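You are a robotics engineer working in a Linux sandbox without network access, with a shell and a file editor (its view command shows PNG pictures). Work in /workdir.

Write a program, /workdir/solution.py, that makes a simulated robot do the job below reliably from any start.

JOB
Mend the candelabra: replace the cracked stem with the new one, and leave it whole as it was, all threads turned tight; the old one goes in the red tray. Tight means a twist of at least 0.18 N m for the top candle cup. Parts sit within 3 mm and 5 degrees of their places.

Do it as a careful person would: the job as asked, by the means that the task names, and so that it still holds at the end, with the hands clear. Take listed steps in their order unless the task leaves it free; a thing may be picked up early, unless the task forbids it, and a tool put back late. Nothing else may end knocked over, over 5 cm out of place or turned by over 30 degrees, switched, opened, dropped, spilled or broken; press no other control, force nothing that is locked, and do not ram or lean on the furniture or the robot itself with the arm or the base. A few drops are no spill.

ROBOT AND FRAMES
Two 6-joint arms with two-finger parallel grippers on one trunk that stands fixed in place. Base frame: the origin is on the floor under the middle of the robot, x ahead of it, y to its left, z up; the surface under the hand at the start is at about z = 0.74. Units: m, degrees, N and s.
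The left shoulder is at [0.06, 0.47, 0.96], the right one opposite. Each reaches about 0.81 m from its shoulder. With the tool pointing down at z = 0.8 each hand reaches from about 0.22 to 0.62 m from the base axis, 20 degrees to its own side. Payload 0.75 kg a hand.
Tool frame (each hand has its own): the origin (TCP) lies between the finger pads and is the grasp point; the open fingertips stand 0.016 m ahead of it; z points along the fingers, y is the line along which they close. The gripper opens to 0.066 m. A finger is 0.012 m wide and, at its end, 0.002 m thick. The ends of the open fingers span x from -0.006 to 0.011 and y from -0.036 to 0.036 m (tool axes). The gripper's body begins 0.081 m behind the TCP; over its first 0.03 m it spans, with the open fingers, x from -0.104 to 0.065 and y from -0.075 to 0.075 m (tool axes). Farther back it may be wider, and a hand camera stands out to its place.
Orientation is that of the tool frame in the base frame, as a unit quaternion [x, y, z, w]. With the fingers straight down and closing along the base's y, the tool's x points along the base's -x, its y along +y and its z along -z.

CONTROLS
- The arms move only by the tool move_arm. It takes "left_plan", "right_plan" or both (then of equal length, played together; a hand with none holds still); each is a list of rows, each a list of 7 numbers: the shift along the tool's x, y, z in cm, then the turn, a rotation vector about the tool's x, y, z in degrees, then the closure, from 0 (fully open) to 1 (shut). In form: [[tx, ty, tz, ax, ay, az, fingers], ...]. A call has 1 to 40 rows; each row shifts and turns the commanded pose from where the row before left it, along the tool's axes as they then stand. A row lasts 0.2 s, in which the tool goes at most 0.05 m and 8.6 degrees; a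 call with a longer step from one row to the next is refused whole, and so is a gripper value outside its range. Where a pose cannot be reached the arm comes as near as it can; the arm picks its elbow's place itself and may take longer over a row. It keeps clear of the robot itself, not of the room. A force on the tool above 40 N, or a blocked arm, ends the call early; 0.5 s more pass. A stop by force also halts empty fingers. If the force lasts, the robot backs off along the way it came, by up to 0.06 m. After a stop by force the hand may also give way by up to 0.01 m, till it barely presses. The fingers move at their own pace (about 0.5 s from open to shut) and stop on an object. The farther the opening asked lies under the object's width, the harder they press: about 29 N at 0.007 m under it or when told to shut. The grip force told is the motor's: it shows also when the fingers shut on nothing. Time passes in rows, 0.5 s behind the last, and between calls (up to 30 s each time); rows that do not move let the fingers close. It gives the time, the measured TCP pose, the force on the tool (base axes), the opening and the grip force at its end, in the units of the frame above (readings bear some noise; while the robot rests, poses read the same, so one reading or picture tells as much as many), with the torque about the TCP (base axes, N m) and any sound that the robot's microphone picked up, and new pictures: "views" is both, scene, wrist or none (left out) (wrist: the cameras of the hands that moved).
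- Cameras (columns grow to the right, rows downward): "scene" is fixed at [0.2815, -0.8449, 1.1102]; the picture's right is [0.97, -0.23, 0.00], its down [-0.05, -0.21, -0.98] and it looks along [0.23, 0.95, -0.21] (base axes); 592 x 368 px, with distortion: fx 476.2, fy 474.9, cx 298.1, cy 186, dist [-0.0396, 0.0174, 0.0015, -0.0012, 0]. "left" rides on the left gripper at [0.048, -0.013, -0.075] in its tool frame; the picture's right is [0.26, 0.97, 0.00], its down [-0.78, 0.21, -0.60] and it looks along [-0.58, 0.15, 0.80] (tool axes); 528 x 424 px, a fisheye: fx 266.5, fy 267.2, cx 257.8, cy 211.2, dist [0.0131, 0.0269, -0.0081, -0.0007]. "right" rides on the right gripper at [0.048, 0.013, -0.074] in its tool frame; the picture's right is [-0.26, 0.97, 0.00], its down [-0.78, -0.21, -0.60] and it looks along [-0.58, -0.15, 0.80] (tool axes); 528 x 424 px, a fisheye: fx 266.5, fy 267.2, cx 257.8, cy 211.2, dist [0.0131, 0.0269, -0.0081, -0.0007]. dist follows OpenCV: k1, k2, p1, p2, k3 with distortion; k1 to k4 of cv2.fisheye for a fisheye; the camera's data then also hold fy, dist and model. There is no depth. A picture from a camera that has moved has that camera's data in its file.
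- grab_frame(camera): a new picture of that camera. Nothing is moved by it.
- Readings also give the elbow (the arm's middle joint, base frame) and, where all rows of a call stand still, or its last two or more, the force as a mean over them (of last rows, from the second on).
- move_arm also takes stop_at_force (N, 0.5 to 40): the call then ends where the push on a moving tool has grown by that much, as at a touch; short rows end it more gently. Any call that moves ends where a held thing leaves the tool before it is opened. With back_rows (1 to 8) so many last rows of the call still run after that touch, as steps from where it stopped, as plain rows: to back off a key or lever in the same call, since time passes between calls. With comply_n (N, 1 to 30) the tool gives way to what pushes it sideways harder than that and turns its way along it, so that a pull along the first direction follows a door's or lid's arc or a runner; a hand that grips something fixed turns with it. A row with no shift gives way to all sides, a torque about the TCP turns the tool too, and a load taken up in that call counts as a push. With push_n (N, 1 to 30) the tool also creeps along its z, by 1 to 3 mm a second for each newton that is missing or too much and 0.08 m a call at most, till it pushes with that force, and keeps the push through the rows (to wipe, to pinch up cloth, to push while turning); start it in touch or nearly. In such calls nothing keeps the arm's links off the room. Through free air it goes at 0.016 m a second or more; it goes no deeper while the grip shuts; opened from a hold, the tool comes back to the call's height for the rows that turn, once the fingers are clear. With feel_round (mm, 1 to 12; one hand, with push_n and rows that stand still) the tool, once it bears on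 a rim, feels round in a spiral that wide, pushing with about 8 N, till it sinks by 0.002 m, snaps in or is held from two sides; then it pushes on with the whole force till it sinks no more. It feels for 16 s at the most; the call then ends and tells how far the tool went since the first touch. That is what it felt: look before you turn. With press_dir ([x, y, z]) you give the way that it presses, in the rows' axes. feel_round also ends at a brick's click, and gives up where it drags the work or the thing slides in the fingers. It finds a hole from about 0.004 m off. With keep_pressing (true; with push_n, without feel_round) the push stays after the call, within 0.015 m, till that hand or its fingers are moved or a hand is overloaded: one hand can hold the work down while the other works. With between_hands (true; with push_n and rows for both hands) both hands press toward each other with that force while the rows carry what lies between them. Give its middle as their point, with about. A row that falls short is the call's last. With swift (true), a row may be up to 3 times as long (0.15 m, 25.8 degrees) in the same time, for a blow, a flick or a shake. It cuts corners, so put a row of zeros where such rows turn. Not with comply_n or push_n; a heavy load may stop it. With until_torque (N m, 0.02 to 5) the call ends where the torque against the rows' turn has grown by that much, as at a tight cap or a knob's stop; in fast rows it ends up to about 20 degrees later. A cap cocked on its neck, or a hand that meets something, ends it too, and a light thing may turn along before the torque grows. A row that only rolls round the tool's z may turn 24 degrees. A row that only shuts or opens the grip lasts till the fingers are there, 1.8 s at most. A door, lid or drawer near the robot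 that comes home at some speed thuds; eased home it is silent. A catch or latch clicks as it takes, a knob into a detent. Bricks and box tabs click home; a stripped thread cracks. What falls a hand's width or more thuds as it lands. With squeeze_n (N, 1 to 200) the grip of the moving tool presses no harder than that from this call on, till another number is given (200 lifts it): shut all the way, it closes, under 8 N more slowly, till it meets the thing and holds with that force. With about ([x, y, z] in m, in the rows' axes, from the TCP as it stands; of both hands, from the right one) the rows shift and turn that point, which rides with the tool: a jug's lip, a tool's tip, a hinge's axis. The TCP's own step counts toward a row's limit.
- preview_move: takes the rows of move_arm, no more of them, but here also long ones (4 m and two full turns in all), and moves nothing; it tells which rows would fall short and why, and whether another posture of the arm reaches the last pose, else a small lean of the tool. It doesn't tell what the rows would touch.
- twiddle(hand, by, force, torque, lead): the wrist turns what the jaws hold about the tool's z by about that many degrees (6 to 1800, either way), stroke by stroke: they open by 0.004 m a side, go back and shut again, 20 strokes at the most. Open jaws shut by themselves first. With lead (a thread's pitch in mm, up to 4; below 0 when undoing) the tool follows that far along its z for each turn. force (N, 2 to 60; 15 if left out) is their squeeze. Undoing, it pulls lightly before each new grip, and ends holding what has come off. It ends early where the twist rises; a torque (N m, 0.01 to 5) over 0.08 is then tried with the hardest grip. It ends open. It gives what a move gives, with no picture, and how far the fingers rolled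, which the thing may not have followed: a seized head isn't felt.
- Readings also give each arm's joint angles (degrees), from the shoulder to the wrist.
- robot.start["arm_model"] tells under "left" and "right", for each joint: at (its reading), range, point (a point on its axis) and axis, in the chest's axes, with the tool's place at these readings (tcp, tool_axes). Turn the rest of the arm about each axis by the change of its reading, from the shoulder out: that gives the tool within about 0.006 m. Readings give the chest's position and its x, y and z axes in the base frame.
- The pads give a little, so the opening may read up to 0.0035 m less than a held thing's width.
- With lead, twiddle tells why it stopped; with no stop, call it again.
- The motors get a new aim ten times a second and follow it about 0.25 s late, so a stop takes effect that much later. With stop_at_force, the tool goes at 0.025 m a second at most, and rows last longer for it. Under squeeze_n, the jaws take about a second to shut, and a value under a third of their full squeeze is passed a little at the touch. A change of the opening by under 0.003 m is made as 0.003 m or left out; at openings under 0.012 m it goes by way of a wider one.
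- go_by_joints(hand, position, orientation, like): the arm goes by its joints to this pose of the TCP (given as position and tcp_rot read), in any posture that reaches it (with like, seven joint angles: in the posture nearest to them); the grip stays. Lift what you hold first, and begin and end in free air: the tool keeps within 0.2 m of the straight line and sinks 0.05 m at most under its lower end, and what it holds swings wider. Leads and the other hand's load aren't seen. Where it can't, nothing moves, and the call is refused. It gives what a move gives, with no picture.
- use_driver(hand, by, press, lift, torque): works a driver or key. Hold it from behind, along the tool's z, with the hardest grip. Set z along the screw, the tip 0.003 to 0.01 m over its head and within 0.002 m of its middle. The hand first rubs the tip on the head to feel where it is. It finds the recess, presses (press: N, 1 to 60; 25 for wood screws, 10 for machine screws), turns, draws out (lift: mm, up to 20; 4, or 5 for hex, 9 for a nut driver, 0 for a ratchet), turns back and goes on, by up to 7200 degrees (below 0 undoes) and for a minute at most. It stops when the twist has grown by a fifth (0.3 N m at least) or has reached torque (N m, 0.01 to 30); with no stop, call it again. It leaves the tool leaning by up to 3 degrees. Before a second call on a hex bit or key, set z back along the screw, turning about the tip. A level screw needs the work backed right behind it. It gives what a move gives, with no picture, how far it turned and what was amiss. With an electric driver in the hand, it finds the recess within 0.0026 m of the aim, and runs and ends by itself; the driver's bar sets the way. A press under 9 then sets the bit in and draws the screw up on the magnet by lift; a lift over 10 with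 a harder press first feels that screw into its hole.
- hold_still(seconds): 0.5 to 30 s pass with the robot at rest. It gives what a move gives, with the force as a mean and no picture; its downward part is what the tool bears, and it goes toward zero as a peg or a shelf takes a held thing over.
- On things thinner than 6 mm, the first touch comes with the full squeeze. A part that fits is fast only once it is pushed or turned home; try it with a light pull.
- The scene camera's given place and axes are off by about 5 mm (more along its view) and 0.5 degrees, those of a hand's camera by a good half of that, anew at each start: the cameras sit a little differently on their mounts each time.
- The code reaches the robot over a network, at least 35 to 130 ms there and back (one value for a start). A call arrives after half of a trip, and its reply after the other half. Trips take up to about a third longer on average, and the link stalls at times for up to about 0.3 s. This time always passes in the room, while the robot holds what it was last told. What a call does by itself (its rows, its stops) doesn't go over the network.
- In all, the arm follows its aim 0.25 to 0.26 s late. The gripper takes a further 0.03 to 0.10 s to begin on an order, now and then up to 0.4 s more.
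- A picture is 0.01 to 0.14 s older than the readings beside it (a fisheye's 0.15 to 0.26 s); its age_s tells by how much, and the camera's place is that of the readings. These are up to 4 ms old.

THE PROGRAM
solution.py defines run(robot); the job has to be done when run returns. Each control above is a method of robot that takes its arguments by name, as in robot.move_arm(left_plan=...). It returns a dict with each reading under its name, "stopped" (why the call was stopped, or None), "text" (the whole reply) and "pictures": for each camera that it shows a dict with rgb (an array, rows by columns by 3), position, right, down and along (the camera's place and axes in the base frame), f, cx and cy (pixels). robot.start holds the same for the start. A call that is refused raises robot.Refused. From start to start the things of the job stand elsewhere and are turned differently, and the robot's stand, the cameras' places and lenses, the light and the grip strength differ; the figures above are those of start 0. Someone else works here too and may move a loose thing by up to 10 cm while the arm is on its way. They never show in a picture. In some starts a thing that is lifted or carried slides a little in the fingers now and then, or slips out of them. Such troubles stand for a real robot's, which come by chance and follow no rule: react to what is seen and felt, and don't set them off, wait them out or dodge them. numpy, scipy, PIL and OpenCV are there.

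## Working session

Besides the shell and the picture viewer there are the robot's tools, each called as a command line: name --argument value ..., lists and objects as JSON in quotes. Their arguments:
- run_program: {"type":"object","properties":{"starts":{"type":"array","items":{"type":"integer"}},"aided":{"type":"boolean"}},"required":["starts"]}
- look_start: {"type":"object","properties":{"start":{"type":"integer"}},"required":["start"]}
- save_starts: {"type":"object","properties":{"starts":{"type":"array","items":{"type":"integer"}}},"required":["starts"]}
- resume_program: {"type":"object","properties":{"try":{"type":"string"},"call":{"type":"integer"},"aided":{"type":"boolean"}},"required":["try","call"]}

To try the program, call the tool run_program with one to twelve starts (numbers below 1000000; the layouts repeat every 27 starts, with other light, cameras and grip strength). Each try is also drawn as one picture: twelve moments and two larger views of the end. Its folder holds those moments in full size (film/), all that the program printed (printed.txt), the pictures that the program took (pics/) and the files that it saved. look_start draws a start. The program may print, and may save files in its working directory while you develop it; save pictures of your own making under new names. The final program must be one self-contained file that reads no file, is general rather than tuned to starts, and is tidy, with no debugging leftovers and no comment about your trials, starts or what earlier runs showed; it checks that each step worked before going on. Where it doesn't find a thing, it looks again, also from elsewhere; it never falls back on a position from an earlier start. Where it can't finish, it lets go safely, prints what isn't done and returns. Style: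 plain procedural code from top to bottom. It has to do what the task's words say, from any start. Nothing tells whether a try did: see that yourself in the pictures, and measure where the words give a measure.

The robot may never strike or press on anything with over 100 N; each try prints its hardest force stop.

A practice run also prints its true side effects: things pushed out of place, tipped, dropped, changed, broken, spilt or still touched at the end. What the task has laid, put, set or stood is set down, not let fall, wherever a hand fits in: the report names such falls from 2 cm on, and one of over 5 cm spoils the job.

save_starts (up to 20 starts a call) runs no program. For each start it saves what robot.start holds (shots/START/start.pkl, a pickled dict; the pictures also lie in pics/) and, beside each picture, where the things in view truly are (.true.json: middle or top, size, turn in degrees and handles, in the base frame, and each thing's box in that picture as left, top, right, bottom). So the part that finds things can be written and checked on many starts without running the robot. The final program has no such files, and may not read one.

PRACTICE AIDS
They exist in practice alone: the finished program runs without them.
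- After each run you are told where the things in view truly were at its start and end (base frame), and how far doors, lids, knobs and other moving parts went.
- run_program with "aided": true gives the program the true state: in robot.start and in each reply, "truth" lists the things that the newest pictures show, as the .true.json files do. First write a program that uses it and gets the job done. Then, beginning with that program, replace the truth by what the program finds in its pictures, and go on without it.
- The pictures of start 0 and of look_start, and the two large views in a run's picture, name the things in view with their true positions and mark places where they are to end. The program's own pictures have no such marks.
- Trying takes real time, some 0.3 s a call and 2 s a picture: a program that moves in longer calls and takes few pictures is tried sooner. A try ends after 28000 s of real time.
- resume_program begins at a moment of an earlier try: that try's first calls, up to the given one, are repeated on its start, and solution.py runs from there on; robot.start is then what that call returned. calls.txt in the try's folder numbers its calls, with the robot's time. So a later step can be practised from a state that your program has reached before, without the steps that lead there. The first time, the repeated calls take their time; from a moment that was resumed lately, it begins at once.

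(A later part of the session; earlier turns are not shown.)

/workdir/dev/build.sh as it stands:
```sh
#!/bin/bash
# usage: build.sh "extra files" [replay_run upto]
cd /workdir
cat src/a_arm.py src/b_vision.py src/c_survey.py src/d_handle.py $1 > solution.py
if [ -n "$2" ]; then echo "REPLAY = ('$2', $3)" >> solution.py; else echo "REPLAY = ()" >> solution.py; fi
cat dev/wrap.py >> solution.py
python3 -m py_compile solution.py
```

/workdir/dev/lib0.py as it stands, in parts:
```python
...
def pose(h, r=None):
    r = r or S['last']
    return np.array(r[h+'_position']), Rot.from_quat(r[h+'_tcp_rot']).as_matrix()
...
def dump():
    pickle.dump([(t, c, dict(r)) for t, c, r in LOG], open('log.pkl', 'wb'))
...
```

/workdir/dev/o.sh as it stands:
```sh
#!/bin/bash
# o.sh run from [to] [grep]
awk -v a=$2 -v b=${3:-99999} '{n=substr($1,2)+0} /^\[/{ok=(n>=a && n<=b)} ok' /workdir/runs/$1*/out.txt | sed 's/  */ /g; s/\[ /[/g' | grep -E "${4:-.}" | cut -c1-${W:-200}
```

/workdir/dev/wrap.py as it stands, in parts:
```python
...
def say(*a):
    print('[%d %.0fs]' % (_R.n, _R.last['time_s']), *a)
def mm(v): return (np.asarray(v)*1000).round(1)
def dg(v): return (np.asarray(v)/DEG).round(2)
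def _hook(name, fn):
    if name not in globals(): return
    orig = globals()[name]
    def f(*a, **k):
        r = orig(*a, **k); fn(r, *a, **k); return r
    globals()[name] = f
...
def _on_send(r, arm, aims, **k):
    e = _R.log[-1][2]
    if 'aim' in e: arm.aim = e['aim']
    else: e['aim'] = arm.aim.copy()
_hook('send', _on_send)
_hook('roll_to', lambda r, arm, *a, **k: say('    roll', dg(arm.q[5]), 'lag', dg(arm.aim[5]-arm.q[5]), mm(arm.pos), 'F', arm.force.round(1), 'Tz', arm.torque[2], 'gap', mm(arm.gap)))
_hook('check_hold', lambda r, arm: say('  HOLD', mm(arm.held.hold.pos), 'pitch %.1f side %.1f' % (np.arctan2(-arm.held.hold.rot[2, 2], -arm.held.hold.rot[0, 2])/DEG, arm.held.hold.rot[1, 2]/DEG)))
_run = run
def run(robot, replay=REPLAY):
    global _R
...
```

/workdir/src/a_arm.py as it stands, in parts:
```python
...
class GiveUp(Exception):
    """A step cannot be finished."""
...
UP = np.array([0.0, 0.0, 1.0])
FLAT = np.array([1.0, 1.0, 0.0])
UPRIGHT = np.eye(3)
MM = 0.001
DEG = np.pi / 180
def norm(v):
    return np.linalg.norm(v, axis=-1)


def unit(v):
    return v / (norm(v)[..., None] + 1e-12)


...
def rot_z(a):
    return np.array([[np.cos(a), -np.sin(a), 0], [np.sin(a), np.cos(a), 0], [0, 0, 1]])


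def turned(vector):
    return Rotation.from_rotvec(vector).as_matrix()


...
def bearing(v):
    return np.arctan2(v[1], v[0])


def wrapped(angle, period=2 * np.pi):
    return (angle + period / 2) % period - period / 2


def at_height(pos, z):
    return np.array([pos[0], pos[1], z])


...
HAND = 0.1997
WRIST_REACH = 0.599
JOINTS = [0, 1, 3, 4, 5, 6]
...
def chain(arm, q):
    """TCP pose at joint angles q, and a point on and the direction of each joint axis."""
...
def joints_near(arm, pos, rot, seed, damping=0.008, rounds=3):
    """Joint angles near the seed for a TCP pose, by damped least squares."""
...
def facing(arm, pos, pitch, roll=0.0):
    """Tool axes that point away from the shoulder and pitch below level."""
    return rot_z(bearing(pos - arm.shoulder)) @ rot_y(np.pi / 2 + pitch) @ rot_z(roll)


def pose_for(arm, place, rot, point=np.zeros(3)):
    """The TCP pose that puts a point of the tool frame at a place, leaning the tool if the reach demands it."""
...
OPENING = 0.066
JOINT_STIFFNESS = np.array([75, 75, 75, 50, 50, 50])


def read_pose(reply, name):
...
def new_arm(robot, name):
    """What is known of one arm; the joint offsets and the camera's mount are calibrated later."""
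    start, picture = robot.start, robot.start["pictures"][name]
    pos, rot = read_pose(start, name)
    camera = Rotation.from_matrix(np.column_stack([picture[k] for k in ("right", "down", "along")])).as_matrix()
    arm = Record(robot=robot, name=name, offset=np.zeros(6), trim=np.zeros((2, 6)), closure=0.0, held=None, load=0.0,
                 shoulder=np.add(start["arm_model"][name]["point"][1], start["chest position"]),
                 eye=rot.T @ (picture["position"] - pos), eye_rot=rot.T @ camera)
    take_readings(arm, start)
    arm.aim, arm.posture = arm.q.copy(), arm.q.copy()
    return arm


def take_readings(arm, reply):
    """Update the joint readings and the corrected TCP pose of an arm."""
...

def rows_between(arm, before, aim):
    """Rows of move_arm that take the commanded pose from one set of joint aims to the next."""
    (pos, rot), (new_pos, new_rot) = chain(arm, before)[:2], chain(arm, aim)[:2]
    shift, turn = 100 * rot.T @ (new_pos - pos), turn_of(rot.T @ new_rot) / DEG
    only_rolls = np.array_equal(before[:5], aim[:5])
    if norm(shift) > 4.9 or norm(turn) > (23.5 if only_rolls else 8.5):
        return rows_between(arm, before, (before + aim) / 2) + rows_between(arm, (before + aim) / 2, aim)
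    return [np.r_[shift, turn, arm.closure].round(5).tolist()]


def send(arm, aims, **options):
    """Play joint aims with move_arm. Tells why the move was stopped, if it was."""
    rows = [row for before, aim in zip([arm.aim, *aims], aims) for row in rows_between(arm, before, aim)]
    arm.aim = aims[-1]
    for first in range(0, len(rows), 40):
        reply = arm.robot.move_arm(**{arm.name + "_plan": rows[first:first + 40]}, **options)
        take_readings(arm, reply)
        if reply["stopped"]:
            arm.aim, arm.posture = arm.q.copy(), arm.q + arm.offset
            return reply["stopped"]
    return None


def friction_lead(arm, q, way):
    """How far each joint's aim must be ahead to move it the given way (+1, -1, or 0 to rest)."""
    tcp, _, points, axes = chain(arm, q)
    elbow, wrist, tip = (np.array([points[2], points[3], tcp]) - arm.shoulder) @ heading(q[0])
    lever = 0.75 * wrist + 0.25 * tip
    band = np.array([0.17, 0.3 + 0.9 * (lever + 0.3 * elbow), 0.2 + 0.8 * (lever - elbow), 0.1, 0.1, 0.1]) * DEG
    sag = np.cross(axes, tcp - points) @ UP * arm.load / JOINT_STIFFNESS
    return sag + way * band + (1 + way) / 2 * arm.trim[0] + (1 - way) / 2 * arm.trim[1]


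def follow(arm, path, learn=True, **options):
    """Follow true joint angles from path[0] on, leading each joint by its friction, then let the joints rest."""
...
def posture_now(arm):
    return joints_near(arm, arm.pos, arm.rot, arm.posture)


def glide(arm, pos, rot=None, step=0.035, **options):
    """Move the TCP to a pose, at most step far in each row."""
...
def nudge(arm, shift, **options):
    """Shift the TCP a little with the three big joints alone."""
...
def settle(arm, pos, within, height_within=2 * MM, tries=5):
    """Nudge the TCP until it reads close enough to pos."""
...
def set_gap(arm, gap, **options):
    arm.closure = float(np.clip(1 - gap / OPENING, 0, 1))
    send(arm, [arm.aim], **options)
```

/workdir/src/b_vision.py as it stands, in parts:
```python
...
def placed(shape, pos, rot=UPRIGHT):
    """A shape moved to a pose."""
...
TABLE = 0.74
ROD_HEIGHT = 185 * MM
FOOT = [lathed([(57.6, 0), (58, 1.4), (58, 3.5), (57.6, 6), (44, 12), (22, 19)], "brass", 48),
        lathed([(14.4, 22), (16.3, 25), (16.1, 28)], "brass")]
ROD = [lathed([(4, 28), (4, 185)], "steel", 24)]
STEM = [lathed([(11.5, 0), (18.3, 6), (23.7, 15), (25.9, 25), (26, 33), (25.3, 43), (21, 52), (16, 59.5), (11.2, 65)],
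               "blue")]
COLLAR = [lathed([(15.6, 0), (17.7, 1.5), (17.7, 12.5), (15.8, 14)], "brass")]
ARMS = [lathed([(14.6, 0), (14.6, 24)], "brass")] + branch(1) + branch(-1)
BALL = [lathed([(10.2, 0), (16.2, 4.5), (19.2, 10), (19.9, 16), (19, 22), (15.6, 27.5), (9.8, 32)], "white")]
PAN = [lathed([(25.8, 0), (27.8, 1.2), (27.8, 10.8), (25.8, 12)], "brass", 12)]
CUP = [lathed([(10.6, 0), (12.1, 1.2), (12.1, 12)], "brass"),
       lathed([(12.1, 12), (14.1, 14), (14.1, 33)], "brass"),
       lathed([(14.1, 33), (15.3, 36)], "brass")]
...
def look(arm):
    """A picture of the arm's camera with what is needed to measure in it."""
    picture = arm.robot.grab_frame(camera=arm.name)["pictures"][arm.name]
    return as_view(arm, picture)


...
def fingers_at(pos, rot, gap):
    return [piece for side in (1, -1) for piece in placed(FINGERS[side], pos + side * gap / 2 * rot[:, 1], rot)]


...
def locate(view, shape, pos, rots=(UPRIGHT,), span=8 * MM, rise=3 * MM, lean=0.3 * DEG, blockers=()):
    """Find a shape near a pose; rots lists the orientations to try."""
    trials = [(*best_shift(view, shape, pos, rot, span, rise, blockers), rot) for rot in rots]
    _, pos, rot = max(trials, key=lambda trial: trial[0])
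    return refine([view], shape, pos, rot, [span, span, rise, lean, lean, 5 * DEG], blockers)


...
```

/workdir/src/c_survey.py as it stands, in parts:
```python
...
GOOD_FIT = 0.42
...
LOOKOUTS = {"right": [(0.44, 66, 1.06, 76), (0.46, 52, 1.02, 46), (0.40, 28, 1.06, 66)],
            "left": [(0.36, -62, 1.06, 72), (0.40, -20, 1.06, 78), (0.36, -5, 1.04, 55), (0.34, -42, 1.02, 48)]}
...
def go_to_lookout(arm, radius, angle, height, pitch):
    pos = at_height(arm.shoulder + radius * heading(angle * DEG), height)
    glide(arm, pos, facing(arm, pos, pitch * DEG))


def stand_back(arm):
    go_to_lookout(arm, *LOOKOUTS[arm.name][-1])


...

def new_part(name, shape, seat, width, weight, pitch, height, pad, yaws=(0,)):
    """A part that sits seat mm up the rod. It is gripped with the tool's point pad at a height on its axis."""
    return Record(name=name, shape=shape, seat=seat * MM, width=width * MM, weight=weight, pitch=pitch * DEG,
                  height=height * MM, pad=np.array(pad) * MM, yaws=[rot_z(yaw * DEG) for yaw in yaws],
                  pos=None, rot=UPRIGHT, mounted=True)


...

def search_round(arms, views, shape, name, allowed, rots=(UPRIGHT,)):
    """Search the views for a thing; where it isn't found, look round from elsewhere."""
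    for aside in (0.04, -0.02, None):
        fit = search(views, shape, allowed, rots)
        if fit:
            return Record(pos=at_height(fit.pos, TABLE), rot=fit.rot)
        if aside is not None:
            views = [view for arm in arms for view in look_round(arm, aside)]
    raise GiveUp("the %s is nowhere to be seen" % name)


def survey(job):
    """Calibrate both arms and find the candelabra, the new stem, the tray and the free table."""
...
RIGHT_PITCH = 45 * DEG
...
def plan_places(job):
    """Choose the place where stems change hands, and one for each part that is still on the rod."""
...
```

View /workdir/dev/m.png

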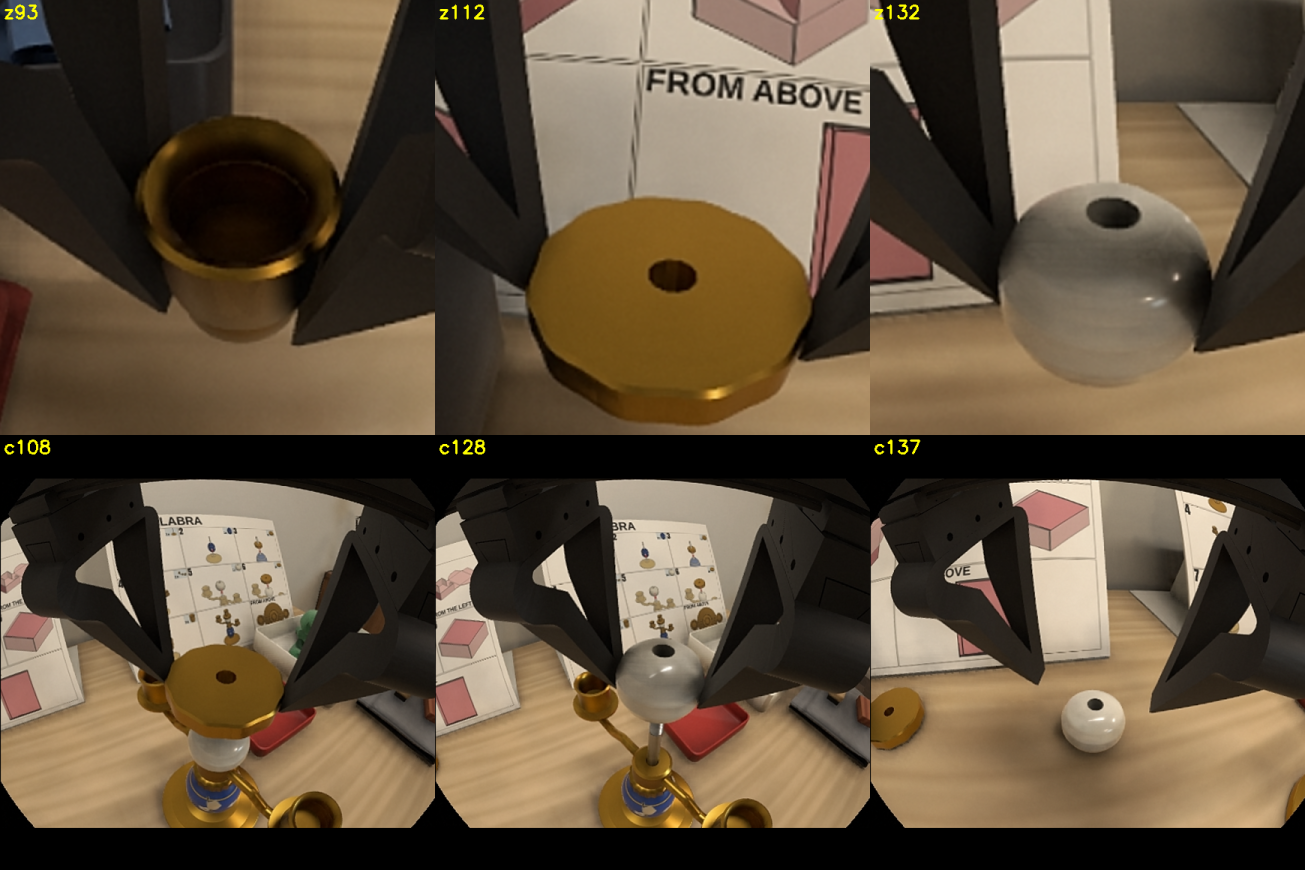

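```bash
cd /workdir && cat > dev/t6.py <<'E'
import pickle, sys, glob
exec(open('src/a_arm.py').read())
np.set_printoptions(suppress=True, precision=2, linewidth=200)
runs=[]
for run,skip in (('014',range(24,91)),('011',range(45,200)),('013_start27',()),('013_start30',()),('013_start44',()),('013_start43',())):
  L=pickle.load(open(glob.glob('/workdir/runs/%s*/log.pkl'%run)[0],'rb'))
  for nm in ('left','right'):
    arm=new_arm(Record(start=L[0][2]),nm); q0=arm.q.copy()
    P,R=np.zeros(3),np.eye(3); D=[]
    for i,(n,k,r) in enumerate(L):
        if n=='hold_still' and nm=='left' and i<70: print(r['text'][:900]) 
        if nm+'_plan' not in k: continue
        for row in k[nm+'_plan']:
            P=P+R@np.array(row[:3])/100; R=R@turned(np.array(row[3:6])*DEG)
        take_readings(arm,r)
        tcp,Rr,pts,ax=chain(arm,arm.q); tau=np.cross(ax,tcp-pts)@arm.force+ax@arm.torque
        if i not in skip and abs(arm.q[4])>20*DEG: D.append((i,P,R,arm.q.copy(),tau,np.cross(ax,tcp-pts)@UP))
    runs.append((arm,q0,D))
def res(x):
    out=[]
    for arm,q0,D in runs:
        tcp,_,pts,ax=chain(arm,q0); P0,R0=chain(arm,q0+np.cross(ax,tcp-pts)@UP*x[0]/75)[:2]
        for i,P,R,q,tau,g in D:
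            aim=joints_near(arm,P0+R0@P,R0@R,q)
            out.append((q+g*x[1]/75-tau*x[2:8]/75-aim)/DEG)
    return np.array(out)
for m in (1,0):
    x=least_squares(lambda x:res(x*np.r_[1,1,[m]*6]).ravel(),np.ones(8),loss='soft_l1',f_scale=.2).x*np.r_[1,1,[m]*6]
    print(x,res(x).std(0),res(x).mean(0),len(res(x)))
E
python3 dev/t6.py; python3 - <<'E'
import pickle
L=pickle.load(open('/workdir/runs/014_start29/log.pkl','rb'))
print(L[103][2]['text']); print([k for k in L[103][2]]); print(L[108][2]['truth'][:3])
E
```

```text
[ 1.96  2.06  0.15  0.08  0.31 -0.17  0.11  2.84] [0.15 0.24 0.3  0.2  0.2  0.23] [ 0.01 -0.    0.07  0.03 -0.01 -0.05] 97
[1.91 2.03 0.   0.   0.   0.   0.   0.  ] [0.15 0.24 0.33 0.2  0.2  0.24] [ 0.01  0.    0.06  0.03 -0.01 -0.05] 97
time_s: 183.2
left_position: [0.4477, 0.0301, 0.9293]
left_tcp_rot: [0.379, 0.909, -0.091, 0.147]
left_force: [0.9, -1.0, -0.4]
left_torque: [0.09, -0.02, -0.05]
left_finger_gap: 0.0658
left_gripper_force: 0.1
left_joint angles: [47.9, 35.7, 0.0, 64.2, 2.6, 60.3, 1.7]
left_elbow: [0.21, 0.3039, 1.1689]
right_position: [0.4148, -0.2814, 1.0613]
right_tcp_rot: [-0.17, 0.959, 0.113, 0.196]
right_force: [-0.4, -0.8, -0.9]
right_torque: [0.0, 0.0, 0.01]
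right_finger_gap: 0.0661
right_gripper_force: 0.2
right_joint angles: [24.6, -8.0, 0.0, 102.7, 7.8, 60.2, 2.1]
right_elbow: [0.076, -0.4629, 1.2649]
left joints allow a turn about the tool's z of: [170.0, -170.0]
chest position: [-0.0001, -0.0, 0.96]
chest axes: [[1.0, 0.0, 0.0], [0.0, 1.0, 0.0], [0.0, 0.0, 1.0]]
['stopped', 'text', 'time_s', 'left_position', 'left_tcp_rot', 'left_force', 'left_torque', 'left_finger_gap', 'left_gripper_force', 'left_joint angles', 'left_elbow', 'right_position', 'right_tcp_rot', 'right_force', 'right_torque', 'right_finger_gap', 'right_gripper_force', 'right_joint angles', 'right_elbow', "left joints allow a turn about the tool's z of", 'chest position', 'chest axes', 'truth', 'pictures', 'aim']
[{'name': 'candelabra foot', 'centre': [0.451, 0.027, 0.833], 'size': [0.116, 0.116, 0.186], 'yaw': 9.0, 'tilt': 0, 'foot_top_z': [0.74, 0.925]}, {'name': 'new stem', 'centre': [0.484, 0.286, 0.773], 'size': [0.052, 0.052, 0.065], 'yaw': -74.0, 'tilt': 0, 'foot_top_z': [0.74, 0.805]}, {'name': 'brass collar', 'centre': [0.451, 0.027, 0.84], 'size': [0.036, 0.036, 0.014], 'yaw': 9.0, 'tilt': 0, 'foot_top_z': [0.833, 0.847]}]
```

```bash
cd /workdir && for r in runs/013*; do grep calib $r/out.txt | tail -1 | sed 's/  */ /g' | cut -c60-220; done; cat dev/e7.py | head -60; dev/o.sh 011 42 70 | head -50
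```

```text
def tr(right, names=('candelabra foot', 'brass arm piece', 'brass drip pan', 'top candle cup')):
    v = look(right)
    say('TRUTH', [(n.split()[-1], _R.truth[n]['centre'], _R.truth[n]['yaw'], _R.truth[n]['tilt']) for n in names if n in _R.truth]); return v
def roll(arm, by, step=20, **k):
    n = int(np.ceil(abs(by)/step)); e = np.eye(6)[5]*by*DEG
    arm.posture = arm.posture+e
    r = send(arm, [arm.aim+e*(i+1)/n for i in range(n)], **k); say('roll', by, 'q5', dg(arm.q[5]), dg(arm.aim[5]), mm(arm.pos), 'F', arm.force, 'T', arm.torque, 'gap', mm(arm.gap))
def more(robot, left, right, c, shape):
    arm = left
    for z, pitch in [(0.92, 38), (0.92, 48), (0.92, 60), (0.92, 38), (0.85, 35), (0.92, 38)]:
        pos = at_height(c - 0.16*unit((c-arm.shoulder)*FLAT), z); glide(arm, pos, facing(arm, pos, pitch*DEG)); v = look(arm); VIEWS.append(v); locate(v, shape, c, span=20*MM, rise=8*MM, lean=2*DEG)
    pos = at_height(c, 0.985); glide(arm, at_height(arm.pos, 1.0)); glide(arm, pos, facing(arm, pos, 90*DEG, 60*DEG))
    v = look(arm); f = locate(v, shape, c); f = locate(v, CUP, f.pos+175*MM*UP)
    pos = at_height(f.pos, 0.947); glide(arm, pos, step=0.012); settle(arm, pos, 1*MM)
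    v = look(arm); f = locate(v, CUP, f.pos)
    set_gap(arm, 0); v = look(arm); f = locate(v, CUP, f.pos); tr(right)
    for a in (-5, -5, -5): roll(arm, a)
    tr(right); roll(arm, -30); tr(right)
    def st():
        v = tr(right, ('candelabra foot', 'brass drip pan', 'top candle cup')); locate(v, CUP, np.array(_R.truth['top candle cup']['centre'])-18*MM*UP, lean=2*DEG)
    roll(arm, -180); st()
    for k in range(4):
        set_gap(arm, 0.04); roll(arm, 330); set_gap(arm, 0); roll(arm, -330); st()
        a0 = arm.aim; z0 = arm.pos[2]
        q = joints_near(arm, chain(arm, arm.aim)[0]+0.016*UP, chain(arm, arm.aim)[1], arm.aim); send(arm, [(q+arm.aim)/2, q, q, q]); say('pull', mm(arm.pos), arm.force)
        if arm.pos[2]-z0 > 0.004: st(); look(arm); break
        send(arm, [a0, a0]); nudge(arm, 0*UP)
    send(arm, [a0, a0]); nudge(arm, 0*UP)
    for k in range(8):
        set_gap(arm, 0.04); roll(arm, 330, 23); nudge(arm, at_height([0.3977, 0.099], 0.949+0.0012*k)-arm.pos); set_gap(arm, 0); roll(arm, -330, 23); st()
        a0 = arm.aim; z0 = arm.pos[2]
        q = joints_near(arm, chain(arm, arm.aim)[0]+0.010*UP, chain(arm, arm.aim)[1], arm.aim); send(arm, [(q+arm.aim)/2, q, q, q]); say('pull', mm(arm.pos), arm.force)
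        if arm.pos[2]-z0 > 0.003 and arm.force[2] > -6: st(); look(arm); break
        send(arm, [a0, a0])
[42 65s] mv l 1 [397.4 99.1 946.5] err [-0.8 -0.5 -0.5] dq [-0.11 0.16 -0.17 0.02 0.24 -0.07] q [-49. 31. 67. 3. 81. 58.] F [0.3 -0.9 -0.3] gap 65.9
[43 66s] mv l 1 [397.5 98.9 946.7] err [-0.8 -0.5 -0.3] dq [-0.11 0.04 -0.01 0.02 0.04 -0.04] q [-49. 31. 67. 3. 81. 58.] F [-0.7 0.7 -1. ] gap 65.9
[44 66s] fit#36 l brass3 [397.8 99.7 916.9] tilt [0.1 0.6] yaw -1 sc 0.76 sup 0.87 n 164
[45 68s] gap l 0 -> 28.1 [397.7 99.1 947. ]
[46 68s] fit#37 l brass3 [397.6 99.6 916.5] tilt [0.3 0.4] yaw -0 sc 0.70 sup 0.80 n 135
[47 68s] TRUTH [('foot', [0.398, 0.098, 0.833], -41.0, 0), ('piece', [0.398, 0.098, 0.87], -41.0, 0), ('pan', [0.398, 0.098, 0.909], -41.0, 0), ('cup', [0.398, 0.098, 0.933], -41.0, 0)]
[48 69s] roll -5 q5 54.3 53.06 [397.8 99.3 946.8] F [-2.5 2.6 0.2] T [-0.02 -0.26 -0.11] gap 28.1
[49 70s] roll -5 q5 48.97 48.06 [397.9 99.2 946.9] F [-0.7 0.2 -1.1] T [-0.08 -0.03 -0.07] gap 28.1
[50 71s] roll -5 q5 43.56 43.06 [397.9 99.3 946.9] F [-0.4 0. 0.7] T [-0.12 -0.11 -0.09] gap 28.1
[51 71s] TRUTH [('foot', [0.398, 0.098, 0.833], -40.0, 0), ('piece', [0.398, 0.098, 0.87], -40.0, 0), ('pan', [0.398, 0.098, 0.909], -40.0, 0), ('cup', [0.398, 0.098, 0.933], -26.0, 0)]
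[52 72s] roll -30 q5 13.49 13.06 [397.4 99.2 947. ] F [0.1 -0.9 0.9] T [-0.02 -0.05 -0.08] gap 28.1
[53 72s] TRUTH [('foot', [0.398, 0.098, 0.833], -40.0, 0), ('piece', [0.398, 0.098, 0.87], -40.0, 0), ('pan', [0.398, 0.098, 0.909], -40.0, 0), ('cup', [0.398, 0.098, 0.933], 4.0, 0)]
[54 85s] roll -180 q5 -166.41 -166.94 [397.4 98. 947.6] F [0.9 -2.4 -0.2] T [-0.06 -0.15 -0.02] gap 28.1
[55 85s] TRUTH [('foot', [0.398, 0.098, 0.833], -40.0, 0), ('pan', [0.398, 0.098, 0.909], -40.0, 0), ('cup', [0.398, 0.098, 0.934], -176.0, 0)]
[55 85s] fit#38 r brass3 [397.6 97.2 913.6] tilt [0.6 -0.8] yaw 0 sc 0.53 sup 0.64 n 53
[56 86s] gap l 40.0 -> 40.1 [397. 98.4 947.1]
[57 90s] roll 330 q5 162.85 163.06 [397.7 99.8 947.3] F [0.6 -0.7 -0.5] T [0.04 -0.04 0.03] gap 40.1
[58 91s] gap l 0 -> 27.9 [396.9 98.9 947.5]
[59 95s] roll -330 q5 -166.23 -166.94 [397.3 99.2 948.3] F [-1.4 1.2 0.3] T [0.04 -0.43 -0.01] gap 27.9
[60 95s] TRUTH [('foot', [0.398, 0.098, 0.833], -40.0, 0), ('pan', [0.398, 0.098, 0.909], -40.0, 0), ('cup', [0.398, 0.098, 0.935], 153.0, 0)]
[60 95s] fit#39 r brass3 [398.9 98.6 915. ] tilt [0.7 -0.2] yaw -0 sc 0.55 sup 0.67 n 52
[61 97s] pull [394.6 102.8 952.9] [-4.76 5.46 -15.45]
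[62 97s] TRUTH [('foot', [0.396, 0.101, 0.837], -40.0, 0), ('pan', [0.396, 0.102, 0.913], -40.0, 0), ('cup', [0.396, 0.102, 0.939], 153.0, 0)]
[62 97s] fit#40 r brass3 [397.2 103.6 919.2] tilt [0.8 -0.4] yaw 0 sc 0.56 sup 0.65 n 52
[65 110s] mv l 1 [397.7 97.9 948.6] err [-1.2 0.8 0.1] dq [-0.01 -0.02 0.02 -0.09 0.39 0.3 ] q [-49. 31. 67. 3. 81. -167.] F [-1.5 0.7 -4.5] gap 27.9
[66 111s] gap l 40.0 -> 39.9 [398.7 97.5 948.8]
[67 115s] roll 330 q5 162.57 163.06 [398.9 97.3 948.8] F [2.6 -2.1 0.4] T [0.04 0.04 0.01] gap 39.9
[68 116s] mv l 1 [397.6 98.6 949.2] err [-0. -0.2 0.2] dq [-0.03 -0.06 0.06 0.03 -0.1 -0.06] q [-49. 31. 67. 3. 81. 163.] F [2.6 -2. 0.1] gap 39.9
[69 117s] gap l 0 -> 28.6 [397. 98.2 949.2]
[70 121s] roll -330 q5 -166.3 -166.94 [397.5 98.7 949.8] F [0.2 -0.9 0. ] T [0.02 -0.06 -0.03] gap 27.9
```

```bash
cd /workdir && python3 - <<'E'
import re
p='src/a_arm.py'; s=open(p).read()
s=s.replace("WRIST_REACH = 0.599","WRIST_REACH = 0.584")
s=s.replace("JOINT_STIFFNESS = np.array([75, 75, 75, 50, 50, 50])\n","JOINT_STIFFNESS = np.array([75, 75, 75, 50, 50, 50])\nHAND_WEIGHT = 2.0\n")
s=s.replace("""    take_readings(arm, start)
    arm.aim, arm.posture = arm.q.copy(), arm.q.copy()
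    return arm
""","""    take_readings(arm, start)
    reckon_aim(arm)
    return arm
""")
s=s.replace("trim=np.zeros((2, 6)), ","")
s=s.replace('''def rows_between(''','''def reckon_aim(arm):
    """Estimate from the readings where the joints are commanded to be."""
    arm.trim, arm.posture = np.zeros((2, 6)), arm.q + arm.offset
    arm.aim = arm.q + friction_lead(arm, arm.posture, np.zeros(6))


def rows_between(''',1)
s=s.replace("            arm.aim, arm.posture = arm.q.copy(), arm.q + arm.offset\n","            reckon_aim(arm)\n")
s=s.replace("@ UP * arm.load / JOINT","@ UP * (HAND_WEIGHT + arm.load) / JOINT")
open(p,'w').write(s)
p='src/c_survey.py'; s=open(p).read()
a=s.index("def new_part"); b=s.index("def search_round")
s=s[:a]+'''def new_part(name, shape, seat, width, weight, pitch, height, pad, period=0):
    """A part that sits seat mm up the rod and looks the same when turned by its period.

    It is gripped at a pitch, with the tool's point pad at a height on its axis.
    """
    return Record(name=name, shape=shape, seat=seat * MM, width=width * MM, weight=weight, pitch=pitch * DEG,
                  height=height * MM, pad=np.array(pad) * MM, period=period * DEG, pos=None, rot=UPRIGHT, mounted=True)


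def new_job(robot):
    job = Record(left=new_arm(robot, "left"), right=new_arm(robot, "right"),
                 old=new_part("cracked stem", STEM, 28, 52, 1.5, 25, 34, (3, 0, 5)),
                 new=new_part("new stem", STEM, 28, 52, 1.5, 25, 34, (3, 0, 5)),
                 collar=new_part("collar", COLLAR, 93, 35.4, 0.7, 72, 6, (3, 0, 13)),
                 branches=new_part("arm piece", ARMS, 107, 29.2, 2.0, 80, 11, (3, 0, 10), 180),
                 ball=new_part("ball", BALL, 131, 39.8, 0.6, 72, 16, (3, 0, 6)),
                 pan=new_part("drip pan", PAN, 163, 54.5, 1.5, 72, 6, (3, 0, 13), 30),
                 cup=new_part("candle cup", CUP, 175, 28.5, 0.4, 80, 20, (2, 0, 8)))
    job.parts = [job.old, job.new, job.collar, job.branches, job.ball, job.pan, job.cup]
    job.new.mounted = False
    return job


'''+s[b:]
open(p,'w').write(s)
E
cat > src/d_handle.py <<'E'


# ---------------------------------------------------------------- picking up and setting down

class Dropped(Exception):
    """A part has left the fingers."""


TRAVEL_HEIGHT = 1.0
STAND_OFF = 60 * MM
STEEP = 72 * DEG
PLUMB = 90 * DEG


def stack(job, without=None):
    """The shape of the foot with the parts that are on its rod now."""
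    return FOOT + ROD + [piece for part in job.parts if part.mounted and part is not without
                         for piece in placed(part.shape, part.seat * UP, part.rot)]


def tool_axes(arm):
    return chain(arm, arm.posture)[1]


def move(arm, pos, rot=None, **options):
    """Glide, and make sure that what the hand held is still in it."""
    stopped = glide(arm, pos, rot, **options)
    if arm.held and arm.gap < 0.6 * arm.held.width:
        raise Dropped()
    return stopped


def rise(arm, height=TRAVEL_HEIGHT, **options):
    if arm.pos[2] < height - 10 * MM:
        move(arm, *pose_for(arm, at_height(arm.pos, height), tool_axes(arm)), **options)


def travel(arm, pos, rot):
    """Go up, over everything on the table, and down to a pose."""
    if norm((pos - arm.pos) * FLAT) > 30 * MM:
        rise(arm)
        move(arm, *pose_for(arm, at_height(pos, max(pos[2], TRAVEL_HEIGHT)), rot))
    move(arm, pos, rot, step=0.02)


def turns(part, twist):
    """Turns about a part's own axis, up to twist either way, that make it look different."""
    count = int(min(twist, part.period / 2) / (5 * DEG) + 0.01)
    return [rot_z(5 * DEG * k) for k in range(-count, count + 1)]


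def sight(job, view, part, span, twist):
    """Locate a part that stands on the table or sits on the rod, and note where it is."""
    rots = [part.rot @ turn for turn in turns(part, twist)]
    fit = locate(view, part.shape, part.pos, rots, span, 4 * MM, 1 * DEG, placed(stack(job, part), job.foot))
    if fit.score < GOOD_FIT:
        return False
    part.pos, part.rot = fit.pos, rot_z(bearing(fit.rot[:, 0]))
    if part.mounted:
        job.foot = at_height(part.pos, job.foot[2])
    return True


def grip_pose(arm, part, pitch, back=0.0):
    """The TCP pose for gripping a part where it is, or some way back along the fingers."""
    roll = wrapped(bearing(part.pos - arm.shoulder) - bearing(part.rot[:, 0]), np.pi) if part.shape is ARMS else 0.0
    place = part.pos + part.height * UP
    return pose_for(arm, place, facing(arm, place, pitch, roll), part.pad + back * UP)


def reach_for(job, arm, part, pitch):
    """Bring the open fingers round a part."""
    if part.mounted:
        part.pos = job.foot + part.seat * UP
    arm.closure = 0.0
    travel(arm, *grip_pose(arm, part, pitch, STAND_OFF))
    if not sight(job, look(arm), part, 14 * MM, 45 * DEG):
        raise GiveUp("the %s is not where it was" % part.name)
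    move(arm, *grip_pose(arm, part, pitch, 0.6 * STAND_OFF), step=0.01)
    centre_on(job, arm, part, pitch)


def centre_on(job, arm, part, pitch):
    move(arm, *grip_pose(arm, part, pitch, 1 * MM), step=0.008)
    if not sight(job, look(arm), part, 7 * MM, 5 * DEG):
        raise GiveUp("the %s is not between the fingers" % part.name)
    settle(arm, part.pos + part.height * UP - arm.rot @ part.pad, 1 * MM, 1.5 * MM, tries=3)


def close_on(arm, part):
    set_gap(arm, 0)
    if abs(arm.gap - part.width) > 5 * MM:
        raise GiveUp("the fingers did not close on the %s" % part.name)
    arm.held = part
    part.hold = Record(pos=(part.pos - arm.pos) @ arm.rot * (1, 0, 1), rot=arm.rot.T @ part.rot)


def held_pose(arm):
    return arm.pos + arm.rot @ arm.held.hold.pos, arm.rot @ arm.held.hold.rot


def check_hold(arm):
    """Measure how the held part sits in the fingers. Returns the view."""
    part, view = arm.held, look(arm)
    pos, rot = held_pose(arm)
    fit = locate(view, part.shape, pos, [rot @ turn for turn in turns(part, 10 * DEG)], 6 * MM, 6 * MM, 2 * DEG)
    if fit.score < GOOD_FIT:
        raise Dropped()
    part.hold = Record(pos=(fit.pos - view.tcp) @ view.tool, rot=view.tool.T @ fit.rot)
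    return view


def carry_pose(arm, pos):
    """The TCP pose that has the held part upright at pos."""
    hold = arm.held.hold
    return pose_for(arm, pos, facing(arm, pos, np.arctan2(-hold.rot[2, 2], -hold.rot[0, 2])), hold.pos)


def open_on(arm):
    """Open the fingers round the held part, and note where it is left."""
    part, (pos, rot) = arm.held, held_pose(arm)
    part.pos, part.rot = pos, rot_z(bearing(rot[:, 0]))
    arm.held, arm.load = None, 0.0
    set_gap(arm, part.width + 16 * MM)


def let_go(arm):
    open_on(arm)
    move(arm, *pose_for(arm, arm.pos - 45 * MM * arm.rot[:, 2], tool_axes(arm)), step=0.012)


def lift_off_rod(arm):
    part = arm.held
    part.mounted, arm.load = False, part.weight
    above = at_height(held_pose(arm)[0], TABLE + ROD_HEIGHT + 15 * MM)
    move(arm, *pose_for(arm, above, tool_axes(arm), part.hold.pos), step=0.006)


def take(job, arm, part, pitch):
    reach_for(job, arm, part, pitch)
    close_on(arm, part)
    arm.load = part.weight
    if part.mounted:
        lift_off_rod(arm)


def set_down(job, arm, place):
    """Stand the held part at a place."""
    travel(arm, *carry_pose(arm, place + 70 * MM * UP))
    check_hold(arm)
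    lower_to(arm, place, 0.015)
    let_go(arm)


def lower_to(arm, place, step):
    move(arm, *carry_pose(arm, place + 10 * MM * UP), step=step)
    move(arm, *carry_pose(arm, place - 2 * MM * UP), step=0.003, learn=False)


def swivel(arm, angle, step=6 * DEG, **options):
    """Turn the held part about its own upright axis."""
    middle, path = held_pose(arm)[0], [posture_now(arm)]
    for part_way in np.linspace(0, angle, int(abs(angle) / step) + 2)[1:]:
        path.append(joints_near(arm, middle + rot_z(part_way) @ (arm.pos - middle), rot_z(part_way) @ arm.rot, path[-1]))
    return follow(arm, path, learn=False, **options)


def turn_branches(job, direction):
    """With the open fingers round the arm piece, turn it on the rod until its arms point in a direction."""
    arm, part = job.left, job.branches
    close_on(arm, part)
    swivel(arm, wrapped(direction - bearing(part.rot[:, 0]), np.pi))
    open_on(arm)


# ---------------------------------------------------------------- putting a part on the rod

def rod_tip(job, view, blockers):
    """Where a view shows the tip of the rod."""
    fit = locate(view, stack(job), job.foot, span=14 * MM, rise=6 * MM, lean=1 * DEG, blockers=blockers)
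    if fit.score < GOOD_FIT:
        raise GiveUp("the candelabra is not where it was")
    return fit.pos + ROD_HEIGHT * fit.rot[:, 2]


def watch(job):
    """Bring the right hand's camera level with the tip of the rod."""
    arm = job.right
    way = (job.foot - arm.shoulder) * FLAT
    go_to_lookout(arm, min(norm(way) - 0.135, 0.75), bearing(way) / DEG, 0.935, 25)


def watched_offset(job):
    """From the held part's hole to the rod's tip, as the right camera sees it; and the direction across its view."""
    left, view = job.left, look(job.right)
    fingers, (pos, rot) = fingers_at(left.pos, left.rot, left.gap), held_pose(left)
    tip = rod_tip(job, view, fingers + placed(left.held.shape, pos, rot))
    shift = tip - job.foot - ROD_HEIGHT * UP
    fit = locate(view, left.held.shape, pos + shift, [rot], 8 * MM, 6 * MM, 1 * DEG, placed(fingers, shift))
    return tip - fit.pos, unit(np.cross(UP, tip - view.pos))


def onto_rod(job):
    """Bring the hole of the held part over the tip of the rod and a little way down on it."""
    arm = job.left
    travel(arm, *carry_pose(arm, job.foot + (ROD_HEIGHT + 45 * MM) * UP))
    view = check_hold(arm)
    tip = rod_tip(job, view, placed(arm.held.shape, *held_pose(arm)))
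    own_across = unit(np.cross(UP, tip - view.pos))
    job.foot = tip - ROD_HEIGHT * UP
    watch(job)
    move(arm, *carry_pose(arm, tip + 8 * MM * UP), step=0.01)
    for attempt in range(6):
        offset, across = watched_offset(job)
        say('OFFSET', arm.held.name, mm(offset), 'across %.1f' % mm(offset @ across), 'own', mm(tip - held_pose(arm)[0]), 'own across %.1f' % mm((tip - held_pose(arm)[0]) @ own_across))
        if offset[2] > 1.2 * MM:
            stand_back(job.right)
            return tip
        hole = held_pose(arm)[0]
        tip = hole + np.linalg.solve([own_across, across, UP], [own_across @ (tip - hole), across @ offset, offset[2]])
        if attempt:
            nudge(arm, 5 * MM * UP)
        settle(arm, tip + 3 * MM * UP - arm.rot @ arm.held.hold.pos, 0.6 * MM)
        nudge(arm, tip - 5 * MM * UP - held_pose(arm)[0], learn=False)
    raise GiveUp("the %s does not go on the rod" % arm.held.name)


def slide_home(job, tip):
    arm, part = job.left, job.left.held
    job.foot = tip - ROD_HEIGHT * UP
    lower_to(arm, job.foot + part.seat * UP, 0.006)
    part.mounted = True


# ---------------------------------------------------------------- the thread

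def twiddle(arm, by, **options):
    reply = arm.robot.twiddle(hand=arm.name, by=by, lead=float(1.25 * np.sign(by)), **options)
    take_readings(arm, reply)
    reckon_aim(arm)
    arm.closure = 1 - arm.gap / OPENING
    return reply


def unscrew(job):
    arm, cup = job.left, job.cup
    reach_for(job, arm, cup, PLUMB)
    for by, force in [(90, 20)] + [(900, 6)] * 4:
        twiddle(arm, -by, force=force)
        if arm.gap < cup.width + 3 * MM:
            cup.pos = arm.pos + arm.rot @ cup.pad - cup.height * UP
            close_on(arm, cup)
            return lift_off_rod(arm)
        centre_on(job, arm, cup, PLUMB)
    raise GiveUp("the candle cup does not come off")


def screw_on(job):
    arm, cup = job.left, job.cup
    onto_rod(job)
    swivel(arm, -60 * DEG)
    cup.mounted = True
    open_on(arm)
    for _ in range(4):
        centre_on(job, arm, cup, PLUMB)
        twiddle(arm, 900, force=6, torque=0.3)
E
cat > dev/m1.py <<'E'
def run(robot):
    job = new_job(robot); left, right = job.left, job.right
    survey(job); plan_places(job)
    say('PLAN', mm(job.foot), dg(bearing(job.branches.rot[:, 0])), [(p.name, mm(p.place)[:2]) for p in job.parts[2:]], mm(job.relay))
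    unscrew(job); set_down(job, left, job.cup.place)
    for part in (job.pan, job.ball, job.branches, job.collar):
        say('STEP off', part.name)
        if part is job.branches:
            reach_for(job, left, part, PLUMB); job.yaw = bearing(part.rot[:, 0]); turn_branches(job, bearing(job.foot - left.shoulder))
        take(job, left, part, part.pitch); set_down(job, left, part.place)
    say('STEP off stem')
    take(job, left, job.old, job.old.pitch); set_down(job, left, job.relay); rise(left); go_to_lookout(left, *LOOKOUTS['left'][1])
    say('STEP tray')
    take(job, right, job.old, RIGHT_PITCH); set_down(job, right, job.tray.pos + 4*MM*UP); look(right); rise(right); stand_back(right)
    say('STEP new')
    take(job, left, job.new, STEEP); set_down(job, left, job.relay)
    for part in job.parts[1:-1]:
        say('STEP on', part.name)
        take(job, left, part, part.pitch); slide_home(job, onto_rod(job)); let_go(left)
        if part is job.branches:
            reach_for(job, left, part, PLUMB); turn_branches(job, job.yaw); look(left)
    say('STEP cup')
    take(job, left, job.cup, job.cup.pitch); screw_on(job); look(left)
E
python3 - <<'E'
p='/workdir/dev/wrap.py'; s=open(p).read()
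s=s.replace("_run = run\n","_hook('twiddle', lambda r, arm, *a, **k: say('    twiddle', a, k, 'q5', dg(arm.q[5]), mm(arm.pos), 'F', arm.force.round(1), 'Tz', arm.torque[2], 'gap', mm(arm.gap), {x: v for x, v in r.items() if not x.startswith(('left_', 'right_', 'chest', 'text', 'truth', 'pic'))}))\n_run = run\n")
s=s.replace("""    if 'aim' in e: arm.aim = e['aim']
    else: e['aim'] = arm.aim.copy()""","""    if 'aim' in e: arm.aim = e['aim']
    else: e['aim'] = arm.aim.copy()
    if _R._r and _R.n > _R.upto and _R.n % 40 == 0: _pk.dump(_R.log, open('log.pkl', 'wb'))""")
open(p,'w').write(s)
E
dev/build.sh dev/m1.py
```

```text
(no output)
```

run_program --starts '[29]' --aided true

```text
start 29: the program ran to its end; ended at 168 s after 45 calls; force stops 1, the hardest at 49 N; side effects: candle pan is still touched; candle cup is still touched; picture: runs/015_start29/film.png
truly, at the start (base frame, m): candelabra foot middle [0.449, 0.038, 0.833], turned -14.0 degrees; new stem middle [0.484, 0.286, 0.773], turned -74.0 degrees; brass collar middle [0.449, 0.038, 0.84], turned -14.0 degrees; brass arm piece middle [0.449, 0.038, 0.87], turned -14.0 degrees; white china ball middle [0.449, 0.038, 0.887], turned -14.0 degrees; brass drip pan middle [0.449, 0.038, 0.909], turned -14.0 degrees; top candle cup middle [0.449, 0.038, 0.933], turned -14.0 degrees; cracked stem middle [0.449, 0.038, 0.8], turned -14.0 degrees; scrap tray top [0.521, -0.115, 0.744], turned -91.0 degrees; red tray middle [0.521, -0.115, 0.754], turned -91.0 degrees; cedar block middle [0.295, -0.385, 0.779], turned -73.0 degrees; brush middle [0.37, -0.385, 0.784], turned -88.0 degrees; folded grey shorts middle [0.336, -0.382, 0.763], turned -89.0 degrees; folded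 black shorts middle [0.323, -0.392, 0.747], turned -91.0 degrees
truly, at the end (base frame, m): candelabra foot middle [0.34, 0.148, 0.834], turned -122.0 degrees; new stem middle [0.484, 0.286, 0.773], turned -74.0 degrees; brass collar middle [0.339, 0.148, 0.841], turned -125.0 degrees; brass arm piece middle [0.339, 0.149, 0.871], turned -125.0 degrees; white china ball middle [0.338, 0.149, 0.888], turned -125.0 degrees; brass drip pan middle [0.338, 0.149, 0.91], turned -127.0 degrees; top candle cup middle [0.338, 0.149, 0.935], turned 128.0 degrees; cracked stem middle [0.34, 0.148, 0.801], turned -125.0 degrees; scrap tray top [0.521, -0.115, 0.744], turned -91.0 degrees; brush middle [0.37, -0.385, 0.784], turned -88.0 degrees; folded grey shorts middle [0.336, -0.382, 0.763], turned -89.0 degrees; cedar block middle [0.295, -0.385, 0.779], turned -73.0 degrees; green t-shirt middle [0.57, -0.351, 0.776], its own corners (two of the hem, then the upper outer ends) [[0.491, -0.355, 0.745], [0.563, -0.347, 0.745], [0.619, -0.449, 0.745], [0.515, -0.274, 0.745]], the middle of its top edge [0.654, -0.374, 0.749], 21% lying open; folded black shorts middle [0.323, -0.392, 0.747], turned -91.0 degrees; white tray middle [0.567, -0.36, 0.765], turned -90.0 degrees; red tray middle [0.521, -0.115, 0.754], turned -91.0 degrees
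st recent call last):
  File "solution.py", line 1224, in run
    try: _run(_R)
         ~~~~^^^^
  File "solution.py", line 1139, in run
    unscrew(job); set_down(job, left, job.cup.place)
                  ~~~~~~~~^^^^^^^^^^^^^^^^^^^^^^^^^^
  File "solution.py", line 1018, in set_down
    check_hold(arm)
    ~~~~~~~~~~^^^^^
  File "solution.py", line 1199, in f
    r = orig(*a, **k); fn(r, *a, **k); return r
  File "solution.py", line 976, in check_hold
    raise Dropped()
<run_path>.Dropped
 real 339 s cpu 17
```

```bash
cd /workdir; W=420 dev/o.sh 015 23 | tail -42
```

```text
[23 44s] fit#61 r red1 [517.4 -114.2 734.7] tilt [-0.1 0. ] yaw -1 sc 0.87 sup 0.85 n 105
[23 44s] fit#62 r red1 [513.6 -114.9 738.3] tilt [-0. 0.] yaw -1 sc 0.84 sup 1.00 n 105
[23 44s] fit#63 l red1 [514.9 -118.4 735.9] tilt [0. -0.1] yaw -1 sc 0.41 sup 0.67 n 91
[23 44s] fit#64 r red1 [513.4 -115.1 738.7] tilt [-0. 0.1] yaw -1 sc 0.84 sup 1.00 n 105
[23 44s] fit#65 r red1 [494.2 -108.6 757.8] tilt [-0.1 -0. ] yaw -0 sc 0.44 sup 0.52 n 100
[23 44s] fit#66 r red1 [501.4 -113.7 728.3] tilt [0.1 -0. ] yaw -1 sc 0.54 sup 0.67 n 95
[23 44s] fit#67 r red1 [524.3 -115.1 739.3] tilt [0. -0.] yaw -1 sc 0.59 sup 0.64 n 112
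[23 44s] fit#68 r red1 [523.5 -118.4 730.2] tilt [-0. -0.] yaw 10 sc 0.50 sup 0.36 n 103
[23 44s] fit#69 r red1 [533.2 -115.3 729.3] tilt [0.1 -0. ] yaw -0 sc 0.62 sup 0.76 n 91
[23 44s] fit#70 r red1 [512.7 -136.2 739.7] tilt [0. -0.] yaw -1 sc 0.49 sup 0.53 n 108
[23 44s] fit#71 r red1 [515.9 -135.9 735.3] tilt [0. -0.] yaw -1 sc 0.36 sup 0.54 n 93
[23 44s] fit#72 r red1 [515.4 -143.2 738.1] tilt [0. -0.] yaw -0 sc 0.34 sup 0.52 n 94
[23 44s] PLAN [442.4 37.3 738.5] 165.0 [('collar', array([370., 250.])), ('arm piece', array([540., 145.])), ('ball', array([290., 290.])), ('drip pan', array([355., 355.])), ('candle cup', array([270., 205.]))] [315. -65. 740.]
[24 55s] mv l 8 [437. 45.9 996.1] err [1.1 1.3 -4.7] q [-3. 86. -2.] F [3.5 -3.7 1.2] gap 66.1
[25 56s] mv l 1 [436.8 45.1 997.9] err [0.9 0.5 -2.9] q [-3. 86. -2.] F [1.9 -1.8 0. ] gap 66.1
[26 56s] fit#73 l brass3 [442.1 38. 914.2] tilt [0.9 0.9] yaw 1 sc 0.67 sup 0.77 n 105
[27 58s] mv l 3 [438.3 41.9 979.3] err [-0.7 0.4 1.3] q [-3. 85. -2.] F [-3. 2.7 -1.6] gap 66.1
[28 60s] mv l 5 [443.2 36.2 945.5] err [0.4 -1.1 2.1] q [-3. 84. -2.] F [2.2 -1.7 0.6] gap 66.1
[29 60s] fit#74 l brass3 [441.1 38.8 914.7] tilt [-0.8 0.5] yaw -0 sc 0.65 sup 0.88 n 153
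[30 61s] mv l 1 [439.8 40.4 934.6] err [-1.5 2.1 -8.3] q [-3. 84. -2.] F [2.7 -2.8 1.3] gap 66.1
[31 62s] mv l 1 [440.6 39. 939.3] err [-0.2 0.1 -3.5] q [-3. 84. -1.] F [1.4 -2.8 0.6] gap 66.1
[32 64s] mv l 1 [441.4 38.7 942.4] err [-0.1 0.5 -0.5] q [-3. 84. -1.] F [-2.9 2.2 0. ] gap 66.1
[33 72s] !! None ['fingers rolled: -90.0', 'strokes: 2']
[33 72s] twiddle (-90,) {'force': 20} q5 -91.5 [441. 38.1 942.3] F [4.2 -4.3 1.2] Tz -0.03 gap 44.0 {'stopped': None, 'time_s': 72.0, 'fingers rolled': -90.0, 'strokes': 2}
[34 76s] mv l 15 [443.1 38. 950.6] err [1.4 -0. 6.7] q [-3. 85. -2.] F [0.6 -0.2 1.5] gap 44.0
[35 76s] TRUTH cup 449 38 933 y78 t0
[35 76s] fit#75 l brass3 [441.5 38.5 915.7] tilt [-0.7 0.6] yaw -1 sc 0.65 sup 0.86 n 148
[36 77s] mv l 1 [442.9 36.9 942.2] err [-0.9 1. -1.9] q [-3. 84. -2.] F [-1.5 1.5 -1.1] gap 44.0
[37 78s] mv l 1 [443. 36.4 940.9] err [0. -0.5 -3.1] q [-3. 84. -2.] F [1.7 -1.8 0.8] gap 44.0
[38 80s] mv l 1 [441.8 38.1 941.7] err [-0.4 0.3 -2.1] q [-3. 84. -2.] F [2.7 -2.1 0.1] gap 44.0
[39 158s] !! the arm has no room for the strokes ['fingers rolled: -192.0', 'strokes: 5', 'stopped: the arm has no room for the strokes']
[39 158s] twiddle (-900,) {'force': 6} q5 -149.6 [443.4 35.6 935.7] F [-1.8 1.9 0.2] Tz 0.05 gap 27.7 {'stopped': 'the arm has no room for the strokes', 'time_s': 157.5, 'fingers rolled': -192.0, 'strokes': 5}
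[40 159s] gap l 0 -> 27.4 [443.3 35.7 935.7]
[41 161s] mv l 6 [441.4 37.5 935.9] err [-1.1 0.8 -31.6] q [-4. 84. -149.] F [11.8 -12.6 -6.4] gap 27.2
[42 162s] !! stopped in row 4 (left hand): the arm was blocked; the commanded pose is now the measured one ['stops so far: 1', 'stopped in row 4 (left hand): the arm was blocked; the commanded pose is now the measured one']
[42 162s] mv l 2 [438.7 40.1 935.8] err [-2.7 2.6 -64.2] q [-3. 84. -149.] F [0.8 0.7 -9.3] gap 26.9
[43 167s] !! stopped in row 19 (left hand): the arm was blocked; the commanded pose is now the measured one ['stops so far: 2', 'stopped in row 19 (left hand): the arm was blocked; the commanded pose is now the measured one']
[43 167s] mv l 26 [332. 139.5 934.8] err [60.2 -63.3 -65.2] q [-4. 78. -55.] F [-5.3 4.9 -3.5] gap 25.8
[44 168s] !! stopped in row 6 (left hand): the force on the tool passed its limit at 49 N (the readings are from after the stop); the commanded pose is now the measured one ['stops so far: 3, the hardest at 49 N', 'stopped in row 6 (left hand): the force on the tool passed its limit at 49 N (the readings are from after the stop); the commanded pose is now the measured one']
[44 168s] mv l 10 [327.9 150.8 931. ] err [56.1 -52. 93.2] q [-3. 66. -33.] F [0. 0.4 -3. ] gap 24.4
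[45 168s] TRUTH foot 340 148 834 y-122 t1; collar 339 148 841 y-125 t1; piece 339 149 871 y-125 t1; ball 338 149 888 y-125 t2; pan 338 149 910 y-127 t2; cup 338 149 935 y128 t1; stem 340 148 802 y-125 t1
[45 168s] fit#76 l brass3 [323.3 153.6 896.5] tilt [-6.6 0.1] yaw -119 sc 0.35 sup 0.23 n 119
```

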